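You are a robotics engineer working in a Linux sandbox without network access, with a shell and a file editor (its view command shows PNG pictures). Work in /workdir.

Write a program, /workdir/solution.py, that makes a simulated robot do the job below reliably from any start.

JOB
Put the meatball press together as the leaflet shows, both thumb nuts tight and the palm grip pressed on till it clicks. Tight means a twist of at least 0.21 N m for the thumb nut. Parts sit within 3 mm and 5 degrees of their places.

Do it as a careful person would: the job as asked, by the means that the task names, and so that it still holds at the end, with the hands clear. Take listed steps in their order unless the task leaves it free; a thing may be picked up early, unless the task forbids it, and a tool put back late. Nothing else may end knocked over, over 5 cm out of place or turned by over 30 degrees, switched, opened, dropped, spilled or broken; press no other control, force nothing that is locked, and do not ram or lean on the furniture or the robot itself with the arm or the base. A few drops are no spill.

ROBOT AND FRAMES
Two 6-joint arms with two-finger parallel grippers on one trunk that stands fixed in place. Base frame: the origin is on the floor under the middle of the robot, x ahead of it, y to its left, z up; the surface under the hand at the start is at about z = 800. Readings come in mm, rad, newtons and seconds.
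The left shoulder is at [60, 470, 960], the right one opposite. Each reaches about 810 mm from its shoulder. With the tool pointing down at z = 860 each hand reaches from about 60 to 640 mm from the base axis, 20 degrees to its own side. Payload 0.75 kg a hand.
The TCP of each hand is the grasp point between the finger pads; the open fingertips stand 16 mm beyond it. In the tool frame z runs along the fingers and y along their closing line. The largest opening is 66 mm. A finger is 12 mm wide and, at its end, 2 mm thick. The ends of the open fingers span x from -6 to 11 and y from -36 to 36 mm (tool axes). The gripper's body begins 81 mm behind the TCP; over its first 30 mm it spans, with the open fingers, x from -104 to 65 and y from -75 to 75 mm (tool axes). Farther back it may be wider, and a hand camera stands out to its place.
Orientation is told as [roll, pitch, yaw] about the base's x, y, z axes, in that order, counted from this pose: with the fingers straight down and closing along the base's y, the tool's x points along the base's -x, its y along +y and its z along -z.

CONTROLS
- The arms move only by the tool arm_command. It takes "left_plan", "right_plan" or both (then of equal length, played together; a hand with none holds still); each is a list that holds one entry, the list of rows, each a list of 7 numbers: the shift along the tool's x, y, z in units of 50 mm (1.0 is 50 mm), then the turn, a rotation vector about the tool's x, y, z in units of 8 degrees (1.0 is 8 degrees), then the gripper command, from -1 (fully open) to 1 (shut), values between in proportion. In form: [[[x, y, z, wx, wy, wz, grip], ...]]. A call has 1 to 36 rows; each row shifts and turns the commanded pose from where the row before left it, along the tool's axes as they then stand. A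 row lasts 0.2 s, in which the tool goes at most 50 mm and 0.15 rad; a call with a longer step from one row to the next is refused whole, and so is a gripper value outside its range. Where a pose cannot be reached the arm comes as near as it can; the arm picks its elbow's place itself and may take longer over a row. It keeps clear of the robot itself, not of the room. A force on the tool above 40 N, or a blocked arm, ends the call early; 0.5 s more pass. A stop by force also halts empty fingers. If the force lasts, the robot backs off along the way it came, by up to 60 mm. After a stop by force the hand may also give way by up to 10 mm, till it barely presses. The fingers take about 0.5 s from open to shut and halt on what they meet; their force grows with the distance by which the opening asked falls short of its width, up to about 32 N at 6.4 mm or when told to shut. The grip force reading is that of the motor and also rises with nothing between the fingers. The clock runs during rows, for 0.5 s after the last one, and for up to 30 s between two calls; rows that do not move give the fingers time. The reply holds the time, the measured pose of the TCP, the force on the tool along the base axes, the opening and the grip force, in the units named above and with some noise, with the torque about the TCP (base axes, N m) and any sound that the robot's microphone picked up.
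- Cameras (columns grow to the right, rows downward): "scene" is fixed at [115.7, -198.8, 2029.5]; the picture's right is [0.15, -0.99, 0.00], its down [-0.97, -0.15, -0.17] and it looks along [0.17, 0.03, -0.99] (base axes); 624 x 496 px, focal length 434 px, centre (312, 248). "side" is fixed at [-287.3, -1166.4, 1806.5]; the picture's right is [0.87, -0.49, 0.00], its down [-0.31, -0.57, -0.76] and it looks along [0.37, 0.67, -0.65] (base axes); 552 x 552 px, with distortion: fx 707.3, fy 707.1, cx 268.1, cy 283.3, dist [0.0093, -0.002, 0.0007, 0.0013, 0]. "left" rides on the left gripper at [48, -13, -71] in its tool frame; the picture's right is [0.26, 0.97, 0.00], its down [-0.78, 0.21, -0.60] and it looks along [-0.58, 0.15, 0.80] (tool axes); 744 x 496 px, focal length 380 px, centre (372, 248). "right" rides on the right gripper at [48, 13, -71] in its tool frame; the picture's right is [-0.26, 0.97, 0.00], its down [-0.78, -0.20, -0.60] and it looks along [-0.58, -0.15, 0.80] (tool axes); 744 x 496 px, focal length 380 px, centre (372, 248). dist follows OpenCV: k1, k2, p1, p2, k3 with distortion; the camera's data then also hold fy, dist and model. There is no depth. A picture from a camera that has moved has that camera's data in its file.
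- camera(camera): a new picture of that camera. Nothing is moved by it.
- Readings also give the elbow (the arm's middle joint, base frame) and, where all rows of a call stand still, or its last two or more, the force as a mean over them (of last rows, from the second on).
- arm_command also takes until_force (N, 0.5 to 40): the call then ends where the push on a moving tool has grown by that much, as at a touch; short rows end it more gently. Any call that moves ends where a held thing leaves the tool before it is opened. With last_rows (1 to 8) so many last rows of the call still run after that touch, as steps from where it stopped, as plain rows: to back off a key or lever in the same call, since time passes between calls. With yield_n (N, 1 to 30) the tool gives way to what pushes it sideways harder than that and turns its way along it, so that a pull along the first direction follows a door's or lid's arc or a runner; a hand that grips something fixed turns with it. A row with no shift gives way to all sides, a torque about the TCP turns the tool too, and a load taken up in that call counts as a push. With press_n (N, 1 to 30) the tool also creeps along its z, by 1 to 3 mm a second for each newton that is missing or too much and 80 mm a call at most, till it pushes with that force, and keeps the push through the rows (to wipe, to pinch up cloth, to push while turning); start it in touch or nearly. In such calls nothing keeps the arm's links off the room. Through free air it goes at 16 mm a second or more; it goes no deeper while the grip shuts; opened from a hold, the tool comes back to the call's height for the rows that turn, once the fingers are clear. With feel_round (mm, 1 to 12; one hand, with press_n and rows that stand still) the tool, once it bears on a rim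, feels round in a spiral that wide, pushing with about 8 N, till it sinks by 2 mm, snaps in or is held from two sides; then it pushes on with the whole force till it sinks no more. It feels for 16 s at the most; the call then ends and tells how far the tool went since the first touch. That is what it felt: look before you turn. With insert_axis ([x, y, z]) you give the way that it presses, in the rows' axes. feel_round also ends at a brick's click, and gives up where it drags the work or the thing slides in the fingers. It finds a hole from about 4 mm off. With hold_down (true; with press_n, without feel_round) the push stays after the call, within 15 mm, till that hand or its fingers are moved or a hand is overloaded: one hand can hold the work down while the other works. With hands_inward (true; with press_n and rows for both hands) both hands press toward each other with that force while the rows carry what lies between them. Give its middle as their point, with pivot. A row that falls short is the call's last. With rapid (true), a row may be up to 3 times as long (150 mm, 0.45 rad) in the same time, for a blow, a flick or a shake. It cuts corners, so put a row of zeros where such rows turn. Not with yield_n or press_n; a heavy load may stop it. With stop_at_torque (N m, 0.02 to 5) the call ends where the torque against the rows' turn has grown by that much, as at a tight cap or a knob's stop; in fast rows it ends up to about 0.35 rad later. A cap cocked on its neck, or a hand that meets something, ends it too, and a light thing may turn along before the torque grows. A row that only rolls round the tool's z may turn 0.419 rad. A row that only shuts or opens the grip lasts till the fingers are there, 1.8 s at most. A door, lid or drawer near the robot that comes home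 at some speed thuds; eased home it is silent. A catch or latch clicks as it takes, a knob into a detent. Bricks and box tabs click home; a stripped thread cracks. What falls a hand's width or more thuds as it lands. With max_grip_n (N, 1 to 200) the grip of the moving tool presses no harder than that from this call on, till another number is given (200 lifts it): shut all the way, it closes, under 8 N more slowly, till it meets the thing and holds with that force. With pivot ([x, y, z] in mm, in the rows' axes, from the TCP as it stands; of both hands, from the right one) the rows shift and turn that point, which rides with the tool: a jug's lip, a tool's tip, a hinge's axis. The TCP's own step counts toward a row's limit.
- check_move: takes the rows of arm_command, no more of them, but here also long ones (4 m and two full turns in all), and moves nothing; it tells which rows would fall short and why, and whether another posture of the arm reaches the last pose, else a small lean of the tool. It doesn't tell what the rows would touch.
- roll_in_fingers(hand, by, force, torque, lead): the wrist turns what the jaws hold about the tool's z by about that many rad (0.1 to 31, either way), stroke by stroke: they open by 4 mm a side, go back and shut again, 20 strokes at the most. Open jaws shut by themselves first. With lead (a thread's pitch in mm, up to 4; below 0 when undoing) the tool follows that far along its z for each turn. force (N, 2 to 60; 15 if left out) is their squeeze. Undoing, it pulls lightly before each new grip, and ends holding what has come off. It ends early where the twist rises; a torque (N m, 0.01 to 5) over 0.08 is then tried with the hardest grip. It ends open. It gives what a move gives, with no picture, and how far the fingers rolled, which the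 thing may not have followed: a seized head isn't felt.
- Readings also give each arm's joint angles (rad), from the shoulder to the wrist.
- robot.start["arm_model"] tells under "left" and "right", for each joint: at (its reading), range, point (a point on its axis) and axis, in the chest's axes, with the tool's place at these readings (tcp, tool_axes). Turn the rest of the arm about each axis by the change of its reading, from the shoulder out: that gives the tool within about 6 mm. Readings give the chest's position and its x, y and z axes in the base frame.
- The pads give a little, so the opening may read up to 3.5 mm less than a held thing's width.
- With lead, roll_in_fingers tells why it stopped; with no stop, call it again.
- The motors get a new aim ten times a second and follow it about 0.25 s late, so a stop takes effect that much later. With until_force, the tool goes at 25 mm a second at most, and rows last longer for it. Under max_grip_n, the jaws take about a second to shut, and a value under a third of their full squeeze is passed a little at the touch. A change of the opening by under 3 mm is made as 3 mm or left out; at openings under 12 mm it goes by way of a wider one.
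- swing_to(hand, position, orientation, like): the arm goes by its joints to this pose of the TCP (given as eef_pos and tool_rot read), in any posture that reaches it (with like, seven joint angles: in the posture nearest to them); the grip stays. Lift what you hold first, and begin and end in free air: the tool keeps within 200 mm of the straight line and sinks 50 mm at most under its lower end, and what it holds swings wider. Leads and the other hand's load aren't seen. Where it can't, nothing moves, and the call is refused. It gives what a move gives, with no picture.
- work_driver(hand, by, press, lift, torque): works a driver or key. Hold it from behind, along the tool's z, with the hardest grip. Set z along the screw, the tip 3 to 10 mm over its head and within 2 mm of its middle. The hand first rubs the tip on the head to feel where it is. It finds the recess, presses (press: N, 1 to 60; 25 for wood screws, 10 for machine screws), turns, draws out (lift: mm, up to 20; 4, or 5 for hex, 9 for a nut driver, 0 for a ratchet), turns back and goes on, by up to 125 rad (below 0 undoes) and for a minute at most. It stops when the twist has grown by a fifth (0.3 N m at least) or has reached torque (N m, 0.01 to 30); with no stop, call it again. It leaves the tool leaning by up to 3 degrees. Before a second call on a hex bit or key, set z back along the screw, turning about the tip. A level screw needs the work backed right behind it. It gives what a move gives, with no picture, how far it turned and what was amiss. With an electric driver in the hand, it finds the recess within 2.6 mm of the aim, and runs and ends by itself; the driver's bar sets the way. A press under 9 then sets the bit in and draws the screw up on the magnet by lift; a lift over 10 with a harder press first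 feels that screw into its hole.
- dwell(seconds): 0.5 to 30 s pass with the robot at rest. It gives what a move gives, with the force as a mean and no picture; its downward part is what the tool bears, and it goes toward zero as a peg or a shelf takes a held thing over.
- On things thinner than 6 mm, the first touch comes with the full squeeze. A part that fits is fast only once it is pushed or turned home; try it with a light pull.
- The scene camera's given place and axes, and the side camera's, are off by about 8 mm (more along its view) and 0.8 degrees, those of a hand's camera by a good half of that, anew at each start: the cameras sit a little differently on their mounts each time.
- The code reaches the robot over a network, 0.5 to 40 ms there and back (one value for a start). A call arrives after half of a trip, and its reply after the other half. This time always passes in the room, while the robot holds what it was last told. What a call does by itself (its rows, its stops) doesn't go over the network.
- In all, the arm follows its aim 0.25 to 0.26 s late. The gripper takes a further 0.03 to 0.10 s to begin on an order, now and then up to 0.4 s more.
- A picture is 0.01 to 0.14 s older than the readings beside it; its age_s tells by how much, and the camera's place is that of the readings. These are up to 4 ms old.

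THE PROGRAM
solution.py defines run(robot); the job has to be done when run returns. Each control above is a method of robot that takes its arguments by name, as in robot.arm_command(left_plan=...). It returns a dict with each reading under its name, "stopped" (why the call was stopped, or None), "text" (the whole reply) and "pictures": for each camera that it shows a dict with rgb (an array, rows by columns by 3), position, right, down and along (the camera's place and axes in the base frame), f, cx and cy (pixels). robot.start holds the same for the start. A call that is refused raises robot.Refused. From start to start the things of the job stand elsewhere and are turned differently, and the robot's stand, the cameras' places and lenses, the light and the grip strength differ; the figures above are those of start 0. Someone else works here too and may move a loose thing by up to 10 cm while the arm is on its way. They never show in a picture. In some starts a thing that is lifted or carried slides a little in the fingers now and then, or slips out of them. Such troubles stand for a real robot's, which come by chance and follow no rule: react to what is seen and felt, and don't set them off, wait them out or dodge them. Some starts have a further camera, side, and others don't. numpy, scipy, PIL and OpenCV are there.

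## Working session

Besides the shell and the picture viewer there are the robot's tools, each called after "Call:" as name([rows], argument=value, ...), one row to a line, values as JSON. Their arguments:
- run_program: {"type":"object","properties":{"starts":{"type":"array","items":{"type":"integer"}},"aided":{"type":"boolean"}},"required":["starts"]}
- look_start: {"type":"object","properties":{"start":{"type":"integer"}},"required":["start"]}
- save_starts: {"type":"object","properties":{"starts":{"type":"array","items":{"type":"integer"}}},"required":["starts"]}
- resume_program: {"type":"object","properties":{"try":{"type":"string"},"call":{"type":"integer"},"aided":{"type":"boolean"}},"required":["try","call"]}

Start 0 reads:
time: 0.0
left_eef_pos: [331.9, 315.3, 1118.3]
left_tool_rot: [0.007, 0.01, -0.002]
left_force: [0.1, 0.5, 0.1]
left_moment: [0.0, -0.03, 0.0]
left_grip_width: 66.1
left_grip_force: 0.1
left_joint angles: [0.517, -0.129, 0.0, 1.522, 0.0, 1.761, 0.515]
left_elbow: [77.8, 459.9, 1265.1]
right_eef_pos: [351.8, -24.0, 1027.4]
right_tool_rot: [-0.014, 0.009, 0.005]
right_force: [-0.7, 0.2, -0.3]
right_moment: [0.0, 0.03, 0.0]
right_grip_width: 66.1
right_grip_force: 0.2
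right_joint angles: [0.991, 0.768, 0.0, 0.489, 0.0, 1.902, 0.984]
right_elbow: [198.1, -260.0, 1133.9]
chest position: [0.2, 0.1, 960.0]
chest axes: [[1.0, 0.0, 0.0], [0.0, 1.0, 0.0], [0.0, 0.0, 1.0]]
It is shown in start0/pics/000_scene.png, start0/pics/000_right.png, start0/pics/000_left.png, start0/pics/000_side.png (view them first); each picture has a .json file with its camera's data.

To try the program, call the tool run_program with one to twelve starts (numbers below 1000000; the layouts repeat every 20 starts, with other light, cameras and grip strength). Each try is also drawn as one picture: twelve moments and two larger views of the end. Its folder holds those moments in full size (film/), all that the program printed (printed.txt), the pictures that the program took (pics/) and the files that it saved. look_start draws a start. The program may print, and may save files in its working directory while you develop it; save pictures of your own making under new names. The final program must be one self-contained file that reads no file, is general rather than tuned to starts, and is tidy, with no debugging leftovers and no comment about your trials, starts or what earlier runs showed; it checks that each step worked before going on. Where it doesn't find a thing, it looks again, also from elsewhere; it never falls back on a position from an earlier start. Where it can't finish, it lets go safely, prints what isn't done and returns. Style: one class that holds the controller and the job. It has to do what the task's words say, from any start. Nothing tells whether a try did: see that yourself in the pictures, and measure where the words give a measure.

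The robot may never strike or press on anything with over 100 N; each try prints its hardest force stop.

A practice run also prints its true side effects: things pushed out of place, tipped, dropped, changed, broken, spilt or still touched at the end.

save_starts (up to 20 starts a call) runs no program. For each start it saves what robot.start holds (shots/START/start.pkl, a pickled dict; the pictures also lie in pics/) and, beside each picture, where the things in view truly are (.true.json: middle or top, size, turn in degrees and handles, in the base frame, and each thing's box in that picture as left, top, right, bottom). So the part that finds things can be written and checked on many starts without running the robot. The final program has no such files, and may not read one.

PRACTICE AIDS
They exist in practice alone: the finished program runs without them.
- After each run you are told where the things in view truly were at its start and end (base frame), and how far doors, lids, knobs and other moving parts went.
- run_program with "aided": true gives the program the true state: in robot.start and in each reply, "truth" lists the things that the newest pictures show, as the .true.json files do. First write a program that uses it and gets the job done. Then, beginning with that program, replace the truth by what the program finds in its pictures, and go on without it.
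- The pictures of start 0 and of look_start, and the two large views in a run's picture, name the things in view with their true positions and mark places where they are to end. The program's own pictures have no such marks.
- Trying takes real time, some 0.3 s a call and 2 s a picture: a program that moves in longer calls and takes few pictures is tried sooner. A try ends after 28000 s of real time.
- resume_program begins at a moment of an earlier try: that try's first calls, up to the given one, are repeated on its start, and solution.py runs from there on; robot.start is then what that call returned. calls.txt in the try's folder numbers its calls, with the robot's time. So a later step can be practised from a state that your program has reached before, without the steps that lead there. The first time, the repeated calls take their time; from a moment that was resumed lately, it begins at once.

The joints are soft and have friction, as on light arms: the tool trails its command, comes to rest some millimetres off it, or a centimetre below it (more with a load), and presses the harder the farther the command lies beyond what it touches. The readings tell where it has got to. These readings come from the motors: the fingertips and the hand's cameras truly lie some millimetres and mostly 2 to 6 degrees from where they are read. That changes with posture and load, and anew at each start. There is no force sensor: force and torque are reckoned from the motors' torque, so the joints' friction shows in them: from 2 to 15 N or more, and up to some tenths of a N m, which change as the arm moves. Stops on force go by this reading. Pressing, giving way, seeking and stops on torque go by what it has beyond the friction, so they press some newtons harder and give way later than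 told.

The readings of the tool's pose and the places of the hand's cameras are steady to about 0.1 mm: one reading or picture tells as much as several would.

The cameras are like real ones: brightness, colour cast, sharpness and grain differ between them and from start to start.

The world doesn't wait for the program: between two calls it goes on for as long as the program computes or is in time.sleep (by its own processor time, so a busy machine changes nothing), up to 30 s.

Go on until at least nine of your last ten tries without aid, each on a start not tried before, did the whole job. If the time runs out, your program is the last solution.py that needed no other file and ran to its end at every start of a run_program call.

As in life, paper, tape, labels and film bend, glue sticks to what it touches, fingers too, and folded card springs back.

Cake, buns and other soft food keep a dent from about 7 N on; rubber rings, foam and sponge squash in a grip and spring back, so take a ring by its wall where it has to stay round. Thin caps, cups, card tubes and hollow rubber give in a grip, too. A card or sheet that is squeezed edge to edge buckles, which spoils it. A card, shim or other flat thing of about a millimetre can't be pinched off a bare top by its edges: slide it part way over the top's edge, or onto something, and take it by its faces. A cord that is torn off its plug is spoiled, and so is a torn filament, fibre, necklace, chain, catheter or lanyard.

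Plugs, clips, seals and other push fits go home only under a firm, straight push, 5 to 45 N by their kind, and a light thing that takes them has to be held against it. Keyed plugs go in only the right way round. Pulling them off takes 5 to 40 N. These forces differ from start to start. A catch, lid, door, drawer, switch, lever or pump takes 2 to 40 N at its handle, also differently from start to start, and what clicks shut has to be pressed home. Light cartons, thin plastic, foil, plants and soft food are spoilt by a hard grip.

```bash
cd /workdir; ls -laR . | head -50; nproc; free -g; python3 -V; pip list 2>/dev/null | head -50
```

```text
.:
total 16
drwxr-xr-x  4 agent agent 4096 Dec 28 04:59 .
drwxr-xr-x 22 root  root  4096 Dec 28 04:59 ..
drwxr-xr-x  2 agent agent 4096 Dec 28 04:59 pics
drwxr-xr-x  3 agent agent 4096 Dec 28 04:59 start0

./pics:
total 8
drwxr-xr-x 2 agent agent 4096 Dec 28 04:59 .
drwxr-xr-x 4 agent agent 4096 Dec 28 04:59 ..

./start0:
total 12
drwxr-xr-x 3 agent agent 4096 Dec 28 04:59 .
drwxr-xr-x 4 agent agent 4096 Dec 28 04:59 ..
drwxr-xr-x 2 agent agent 4096 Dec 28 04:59 pics

./start0/pics:
total 1876
drwxr-xr-x 2 agent agent   4096 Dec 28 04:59 .
drwxr-xr-x 3 agent agent   4096 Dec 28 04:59 ..
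-rw-r--r-- 1 agent agent    195 Jan  1  1970 000_left.json
-rw-r--r-- 1 agent agent 446117 Jan  1  1970 000_left.png
-rw-r--r-- 1 agent agent    195 Jan  1  1970 000_right.json
-rw-r--r-- 1 agent agent 474815 Jan  1  1970 000_right.png
-rw-r--r-- 1 agent agent    196 Jan  1  1970 000_scene.json
-rw-r--r-- 1 agent agent 455679 Jan  1  1970 000_scene.png
-rw-r--r-- 1 agent agent    275 Jan  1  1970 000_side.json
-rw-r--r-- 1 agent agent 514956 Jan  1  1970 000_side.png
2
               total        used        free      shared  buff/cache   available
Mem:               3           0           3           0           0           3
Swap:              0           0           0
Python 3.13.15
```

View /workdir/start0/pics/000_scene.png

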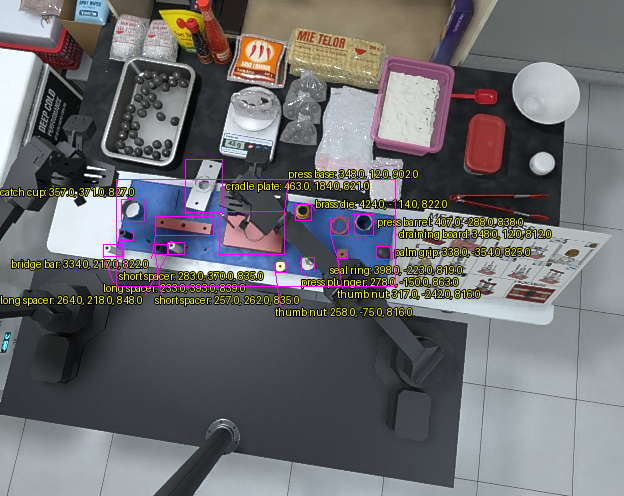

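View /workdir/start0/pics/000_right.png

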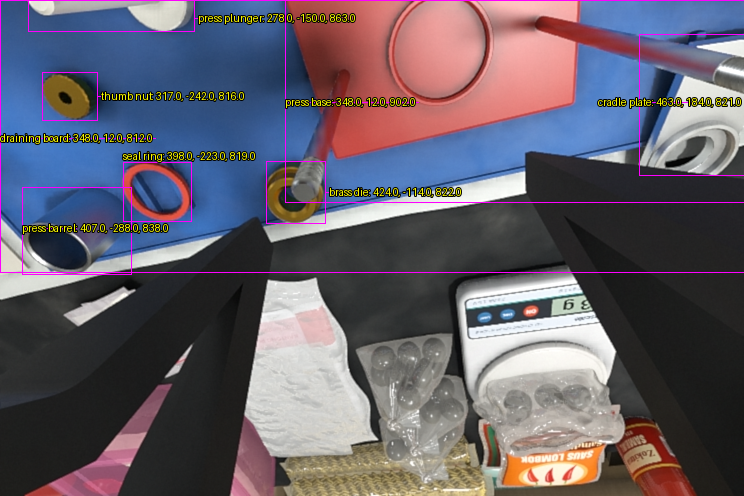

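View /workdir/start0/pics/000_left.png

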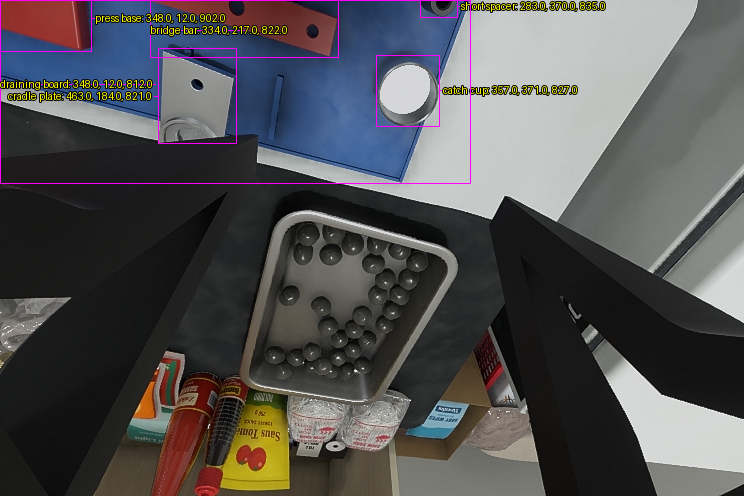

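View /workdir/start0/pics/000_side.png

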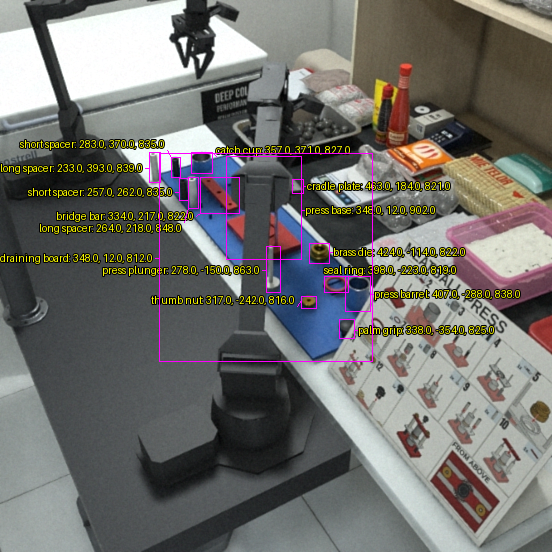

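Call:
save_starts(starts=[0,1,2,3,4,5,6,7,8,9,10,11,12,13,14,15,16,17,18,19])

```text
shots/0: start.pkl, pics/000_scene.true.json, pics/000_right.true.json, pics/000_left.true.json, pics/000_side.true.json
shots/1: start.pkl, pics/000_scene.true.json, pics/000_right.true.json, pics/000_left.true.json, pics/000_side.true.json
shots/2: start.pkl, pics/000_scene.true.json, pics/000_right.true.json, pics/000_left.true.json, pics/000_side.true.json
shots/3: start.pkl, pics/000_scene.true.json, pics/000_right.true.json, pics/000_left.true.json, pics/000_side.true.json
shots/4: start.pkl, pics/000_scene.true.json, pics/000_right.true.json, pics/000_left.true.json, pics/000_side.true.json
shots/5: start.pkl, pics/000_scene.true.json, pics/000_right.true.json, pics/000_left.true.json, pics/000_side.true.json
shots/6: start.pkl, pics/000_scene.true.json, pics/000_right.true.json, pics/000_left.true.json, pics/000_side.true.json
shots/7: start.pkl, pics/000_scene.true.json, pics/000_right.true.json, pics/000_left.true.json, pics/000_side.true.json
shots/8: start.pkl, pics/000_scene.true.json, pics/000_right.true.json, pics/000_left.true.json, pics/000_side.true.json
shots/9: start.pkl, pics/000_scene.true.json, pics/000_right.true.json, pics/000_left.true.json, pics/000_side.true.json
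shots/10: start.pkl, pics/000_scene.true.json, pics/000_right.true.json, pics/000_left.true.json, pics/000_side.true.json
shots/11: start.pkl, pics/000_scene.true.json, pics/000_right.true.json, pics/000_left.true.json, pics/000_side.true.json
shots/12: start.pkl, pics/000_scene.true.json, pics/000_right.true.json, pics/000_left.true.json, pics/000_side.true.json
shots/13: start.pkl, pics/000_scene.true.json, pics/000_right.true.json, pics/000_left.true.json, pics/000_side.true.json
shots/14: start.pkl, pics/000_scene.true.json, pics/000_right.true.json, pics/000_left.true.json, pics/000_side.true.json
shots/15: start.pkl, pics/000_scene.true.json, pics/000_right.true.json, pics/000_left.true.json, pics/000_side.true.json
shots/16: start.pkl, pics/000_scene.true.json, pics/000_right.true.json, pics/000_left.true.json, pics/000_side.true.json
shots/17: start.pkl, pics/000_scene.true.json, pics/000_right.true.json, pics/000_left.true.json, pics/000_side.true.json
shots/18: start.pkl, pics/000_scene.true.json, pics/000_right.true.json, pics/000_left.true.json, pics/000_side.true.json
shots/19: start.pkl, pics/000_scene.true.json, pics/000_right.true.json, pics/000_left.true.json, pics/000_side.true.json
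```

```bash
cd /workdir; cat start0/pics/*.json; python3 -c "
import numpy, scipy, cv2, PIL; print(numpy.__version__, scipy.__version__, cv2.__version__, PIL.__version__)"; python3 -c "import matplotlib" ; python3 -c "import torch"; python3 -c "import sklearn"; which gcc g++ cc
```

```text
{"position": [284.7, 301.1, 1190.4], "right": [-0.2558, 0.9667, 0.0088], "down": [0.7825, 0.2017, 0.5891], "along": [0.5677, 0.1576, -0.808], "f": 379.6, "cx": 372.0, "cy": 248.0, "age_s": 0.107}{"position": [303.5, -10.6, 1098.7], "right": [0.25, 0.9681, -0.0176], "down": [0.7827, -0.1914, 0.5922], "along": [0.5699, -0.1619, -0.8056], "f": 379.6, "cx": 372.0, "cy": 248.0, "age_s": 0.11}{"position": [115.7, -198.8, 2029.5], "right": [0.1475, -0.9891, 0.0], "down": [-0.9748, -0.1454, -0.1693], "along": [0.1674, 0.025, -0.9856], "f": 433.9, "cx": 312.0, "cy": 248.0, "age_s": 0.132}{"position": [-287.3, -1166.4, 1806.5], "right": [0.874, -0.4858, 0.0], "down": [-0.3141, -0.5651, -0.7629], "along": [0.3707, 0.6668, -0.6465], "f": 707.3, "cx": 268.1, "cy": 283.3, "fy": 707.1, "dist": [0.0093, -0.002, 0.0007, 0.0013, 0], "model": "radial", "age_s": 0.121}2.3.5 1.16.1 4.12.0 12.3.0Traceback (most recent call last):
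  File "<string>", line 1, in <module>
    import matplotlib
ModuleNotFoundError: No module named 'matplotlib'
Traceback (most recent call last):
  File "<string>", line 1, in <module>
    import torch
ModuleNotFoundError: No module named 'torch'
Traceback (most recent call last):
  File "<string>", line 1, in <module>
    import sklearn
ModuleNotFoundError: No module named 'sklearn'
which: no gcc in (/usr/local/sbin:/usr/local/bin:/usr/sbin:/usr/bin:/sbin:/bin)
which: no g++ in (/usr/local/sbin:/usr/local/bin:/usr/sbin:/usr/bin:/sbin:/bin)
which: no cc in (/usr/local/sbin:/usr/local/bin:/usr/sbin:/usr/bin:/sbin:/bin)
```

```bash
cd /workdir; ls shots/0 shots/0/pics; cat shots/0/pics/000_scene.true.json; echo; python3 -c "
import pickle
d=pickle.load(open('shots/0/start.pkl','rb'))
for k,v in d.items():
    if k=='pictures':
        for c,p in v.items(): print(c,{a:(b.shape if hasattr(b,'shape') else b) for a,b in p.items()})
    else: print(k,repr(v))
"
```

```text
shots/0:
pics
start.pkl

shots/0/pics:
000_left.json
000_left.png
000_left.true.json
000_right.json
000_right.png
000_right.true.json
000_scene.json
000_scene.png
000_scene.true.json
000_side.json
000_side.png
000_side.true.json
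{"time_s": 0.0, "things": [{"name": "catch cup", "centre": [357.0, 371.0, 827.0], "size": [54.0, 53.0, 36.0], "yaw": 151.0, "tilt": 0, "foot_top_z": [809.0, 845.0], "box": [121, 199, 144, 221]}, {"name": "cradle plate", "centre": [463.0, 184.0, 821.0], "size": [160.0, 58.0, 15.0], "yaw": 174.0, "tilt": 9, "foot_top_z": [800.0, 842.0], "box": [185, 159, 222, 212]}, {"name": "brass die", "centre": [424.0, -114.0, 822.0], "size": [46.0, 45.0, 27.0], "yaw": -161.0, "tilt": 0, "foot_top_z": [809.0, 836.0], "box": [295, 204, 311, 220]}, {"name": "seal ring", "centre": [398.0, -223.0, 819.0], "size": [51.0, 50.0, 5.0], "yaw": -90.0, "tilt": 0, "foot_top_z": [817.0, 822.0], "box": [330, 217, 348, 235]}, {"name": "press barrel", "centre": [407.0, -288.0, 838.0], "size": [47.0, 46.0, 58.0], "yaw": -177.0, "tilt": 0, "foot_top_z": [809.0, 867.0], "box": [354, 214, 373, 235]}, {"name": "press plunger", "centre": [278.0, -150.0, 863.0], "size": [39.0, 39.0, 108.0], "yaw": 158.0, "tilt": 0, "foot_top_z": [809.0, 917.0], "box": [301, 257, 314, 271]}, {"name": "bridge bar", "centre": [334.0, 217.0, 822.0], "size": [160.0, 30.0, 10.0], "yaw": -90.0, "tilt": 0, "foot_top_z": [817.0, 827.0], "box": [155, 216, 213, 235]}, {"name": "short spacer", "centre": [283.0, 370.0, 835.0], "size": [20.0, 20.0, 52.0], "yaw": 48.0, "tilt": 0, "foot_top_z": [809.0, 861.0], "box": [119, 229, 133, 240]}, {"name": "long spacer", "centre": [233.0, 393.0, 839.0], "size": [20.0, 20.0, 79.0], "yaw": 22.0, "tilt": 0, "foot_top_z": [800.0, 879.0], "box": [103, 244, 123, 256]}, {"name": "short spacer", "centre": [257.0, 262.0, 835.0], "size": [20.0, 20.0, 52.0], "yaw": 59.0, "tilt": 0, "foot_top_z": [809.0, 861.0], "box": [155, 244, 168, 254]}, {"name": "long spacer", "centre": [264.0, 218.0, 848.0], "size": [20.0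, 20.0, 79.0], "yaw": -136.0, "tilt": 0, "foot_top_z": [809.0, 888.0], "box": [167, 242, 184, 254]}, {"name": "thumb nut", "centre": [317.0, -242.0, 816.0], "size": [30.0, 29.0, 15.0], "yaw": -46.0, "tilt": 0, "foot_top_z": [809.0, 824.0], "box": [337, 249, 347, 258]}, {"name": "thumb nut", "centre": [258.0, -75.0, 816.0], "size": [30.0, 29.0, 15.0], "yaw": -68.0, "tilt": 0, "foot_top_z": [809.0, 824.0], "box": [275, 261, 286, 272]}, {"name": "palm grip", "centre": [338.0, -354.0, 825.0], "size": [36.0, 36.0, 32.0], "yaw": -45.0, "tilt": 0, "foot_top_z": [809.0, 841.0], "box": [376, 246, 390, 259]}, {"name": "press base", "centre": [348.0, 12.0, 902.0], "size": [170.0, 110.0, 187.0], "yaw": -90.0, "tilt": 0, "foot_top_z": [809.0, 996.0], "box": [219, 211, 284, 254]}, {"name": "draining board", "centre": [348.0, 12.0, 812.0], "size": [780.0, 210.0, 25.0], "yaw": -90.0, "tilt": 0, "foot_top_z": [800.0, 825.0], "box": [116, 179, 395, 286]}]}
stopped None
text 'time: 0.0\nleft_eef_pos: [331.9, 315.3, 1118.3]\nleft_tool_rot: [0.007, 0.01, -0.002]\nleft_force: [0.1, 0.5, 0.1]\nleft_moment: [0.0, -0.03, 0.0]\nleft_grip_width: 66.1\nleft_grip_force: 0.1\nleft_joint angles: [0.517, -0.129, 0.0, 1.522, 0.0, 1.761, 0.515]\nleft_elbow: [77.8, 459.9, 1265.1]\nright_eef_pos: [351.8, -24.0, 1027.4]\nright_tool_rot: [-0.014, 0.009, 0.005]\nright_force: [-0.7, 0.2, -0.3]\nright_moment: [0.0, 0.03, 0.0]\nright_grip_width: 66.1\nright_grip_force: 0.2\nright_joint angles: [0.991, 0.768, 0.0, 0.489, 0.0, 1.902, 0.984]\nright_elbow: [198.1, -260.0, 1133.9]\nchest position: [0.2, 0.1, 960.0]\nchest axes: [[1.0, 0.0, 0.0], [0.0, 1.0, 0.0], [0.0, 0.0, 1.0]]'
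time 0.0
left_eef_pos [331.9, 315.3, 1118.3]
left_tool_rot [0.007, 0.01, -0.002]
left_force [0.1, 0.5, 0.1]
left_moment [0.0, -0.03, 0.0]
left_grip_width 66.1
left_grip_force 0.1
left_joint angles [0.517, -0.129, 0.0, 1.522, 0.0, 1.761, 0.515]
left_elbow [77.8, 459.9, 1265.1]
right_eef_pos [351.8, -24.0, 1027.4]
right_tool_rot [-0.014, 0.009, 0.005]
right_force [-0.7, 0.2, -0.3]
right_moment [0.0, 0.03, 0.0]
right_grip_width 66.1
right_grip_force 0.2
right_joint angles [0.991, 0.768, 0.0, 0.489, 0.0, 1.902, 0.984]
right_elbow [198.1, -260.0, 1133.9]
chest position [0.2, 0.1, 960.0]
chest axes [[1.0, 0.0, 0.0], [0.0, 1.0, 0.0], [0.0, 0.0, 1.0]]
scene {'position': (3,), 'right': (3,), 'down': (3,), 'along': (3,), 'f': 433.9, 'cx': 312.0, 'cy': 248.0, 'age_s': 0.132, 'rgb': (496, 624, 3)}
right {'position': (3,), 'right': (3,), 'down': (3,), 'along': (3,), 'f': 379.6, 'cx': 372.0, 'cy': 248.0, 'age_s': 0.11, 'rgb': (496, 744, 3)}
left {'position': (3,), 'right': (3,), 'down': (3,), 'along': (3,), 'f': 379.6, 'cx': 372.0, 'cy': 248.0, 'age_s': 0.107, 'rgb': (496, 744, 3)}
side {'position': (3,), 'right': (3,), 'down': (3,), 'along': (3,), 'f': 707.3, 'cx': 268.1, 'cy': 283.3, 'fy': 707.1, 'dist': (5,), 'model': 'radial', 'age_s': 0.121, 'rgb': (552, 552, 3)}
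arm_model {'left': {'at': [0.51732, -0.1295, 0.0, 1.5228, -0.00017, 1.76191, 0.51557], 'range': [[-3.05433, 3.05433], [-1.81514, 1.22173], [0.0, 0.0], [0.03491, 3.10669], [-3.05433, 3.05433], [-1.8326, 2.19911], [-3.05433, 3.05433]], 'point': [[60.0, 470.0, -48.0], [60.0, 470.0, 0.0], [60.0, 470.0, 0.0], [77.6, 460.0, 305.2], [248.7, 362.6, 340.5], [334.3, 313.9, 358.2], [333.1, 314.6, 253.5]], 'axis': [[0.0, 0.0, -1.0], [0.4946, 0.8691, 0.0], [0.0, 0.0, 0.0], [0.4946, 0.8691, 0.0], [-0.8555, 0.4868, -0.1767], [0.4945, 0.8692, 0.0002], [0.0116, -0.0068, 0.9999]], 'slides': [False, False, False, False, False, False, False], 'tcp': [332.0, 315.3, 158.5], 'tool_axes': [[-0.9999, 0.0009, 0.0108], [0.0009, 1.0, 0.0068], [-0.0108, 0.0068, -0.9999]]}, 'right': {'at': [0.99135, 0.76829, 0.0, 0.48799, 0.00052, 1.90311, 0.98524], 'range': [[-3.05433, 3.05433], [-1.81514, 1.22173], [0.0, 0.0], [0.03491, 3.10669], [-3.05433, 3.05433], [-1.8326, 2.19911], [-3.05433, 3.05433]], 'point': [[60.0, -470.0, -48.1], [60.0, -470.0, 0.0], [60.0, -470.0, 0.0], [197.6, -259.7, 174.3], [301.7, -100.6, 236.2], [353.8, -21.0, 267.1], [352.7, -22.5, 162.4]], 'axis': [[0.0, 0.0, 1.0], [-0.8368, 0.5475, 0.0], [0.0, 0.0, 0.0], [-0.8368, 0.5475, 0.0], [0.5207, 0.7958, 0.3093], [-0.8369, 0.5474, 0.0004], [-0.0101, -0.0147, -0.9998]], 'slides': [False, False, False, False, False, False, False], 'tcp': [351.8, -23.9, 67.4], 'tool_axes': [[-0.9999, -0.0055, 0.0094], [-0.0056, 0.9999, -0.0147], [-0.0093, -0.0147, -0.9998]]}}
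```

```bash
cd /workdir; mkdir -p v; python3 -c "
import pickle, cv2, numpy as np
for cam in ['scene','side']:
  for g in range(2):
    ims=[]
    for s in range(g*6,g*6+6):
        d=pickle.load(open(f'shots/{s}/start.pkl','rb'))
        if cam in d['pictures']:
            im=d['pictures'][cam]['rgb'][...,::-1].copy()
            print(s,cam,im.shape,d['pictures'][cam]['position'],d['pictures'][cam]['f'])
            im=cv2.resize(im,(624,496))
            ims.append(im)
        else: ims.append(np.zeros((496,624,3),np.uint8))
    cv2.imwrite(f'v/{cam}{g}.png',np.vstack([np.hstack(ims[:3]),np.hstack(ims[3:])]))
d=pickle.load(open(f'shots/0/start.pkl','rb'))
im=d['pictures']['side']['rgb'][...,::-1]
cv2.imwrite('v/a.png',cv2.resize(im[260:552,300:552],None,fx=4,fy=4,interpolation=cv2.INTER_CUBIC))
"
```

```text
0 scene (496, 624, 3) [ 115.7 -198.8 2029.5] 433.9
1 scene (496, 624, 3) [ 635.1 -172.6 2015.3] 444.5
2 scene (496, 624, 3) [ 350.9 -299.  2026. ] 498.1
3 scene (496, 624, 3) [ 791.6 -201.7 2329.5] 597.7
4 scene (496, 624, 3) [ 419.8 -126.2 2033.4] 436.5
5 scene (496, 624, 3) [ 142.5 -529.2 2020. ] 364.0
6 scene (496, 624, 3) [ 694.  -329.1 1965.3] 426.3
7 scene (496, 624, 3) [-267.2  -60.7 2260.6] 587.3
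8 scene (496, 624, 3) [ 565.2  212.9 2291.3] 659.9
9 scene (496, 624, 3) [ 703.7  244.1 1947.2] 395.6
10 scene (496, 624, 3) [ 744.  -267.8 1999.4] 454.4
11 scene (496, 624, 3) [ 690.3 -345.2 1994.2] 459.4
0 side (552, 552, 3) [ -287.3 -1166.4  1806.5] 707.3
1 side (552, 552, 3) [1030.5 -674.9 1682.4] 427.0
2 side (552, 552, 3) [ -334.6 -1237.4  2278.3] 752.4
3 side (552, 552, 3) [-277.6 -784.4 2076.3] 574.0
4 side (552, 552, 3) [ -405.7 -1428.   2037.9] 752.4
5 side (552, 552, 3) [-390.9  464.  1540. ] 483.7
6 side (552, 552, 3) [-306.5  455.1 1541. ] 532.7
7 side (552, 552, 3) [ -432.4 -1022.6  1888.9] 639.8
8 side (552, 552, 3) [-357.  -835.3 2059.9] 608.0
9 side (552, 552, 3) [1232.3  849.6 1676.2] 731.0
10 side (552, 552, 3) [1316.2  594.9 1823.3] 657.0
11 side (552, 552, 3) [ 953.  -856.7 1629.6] 482.4
```

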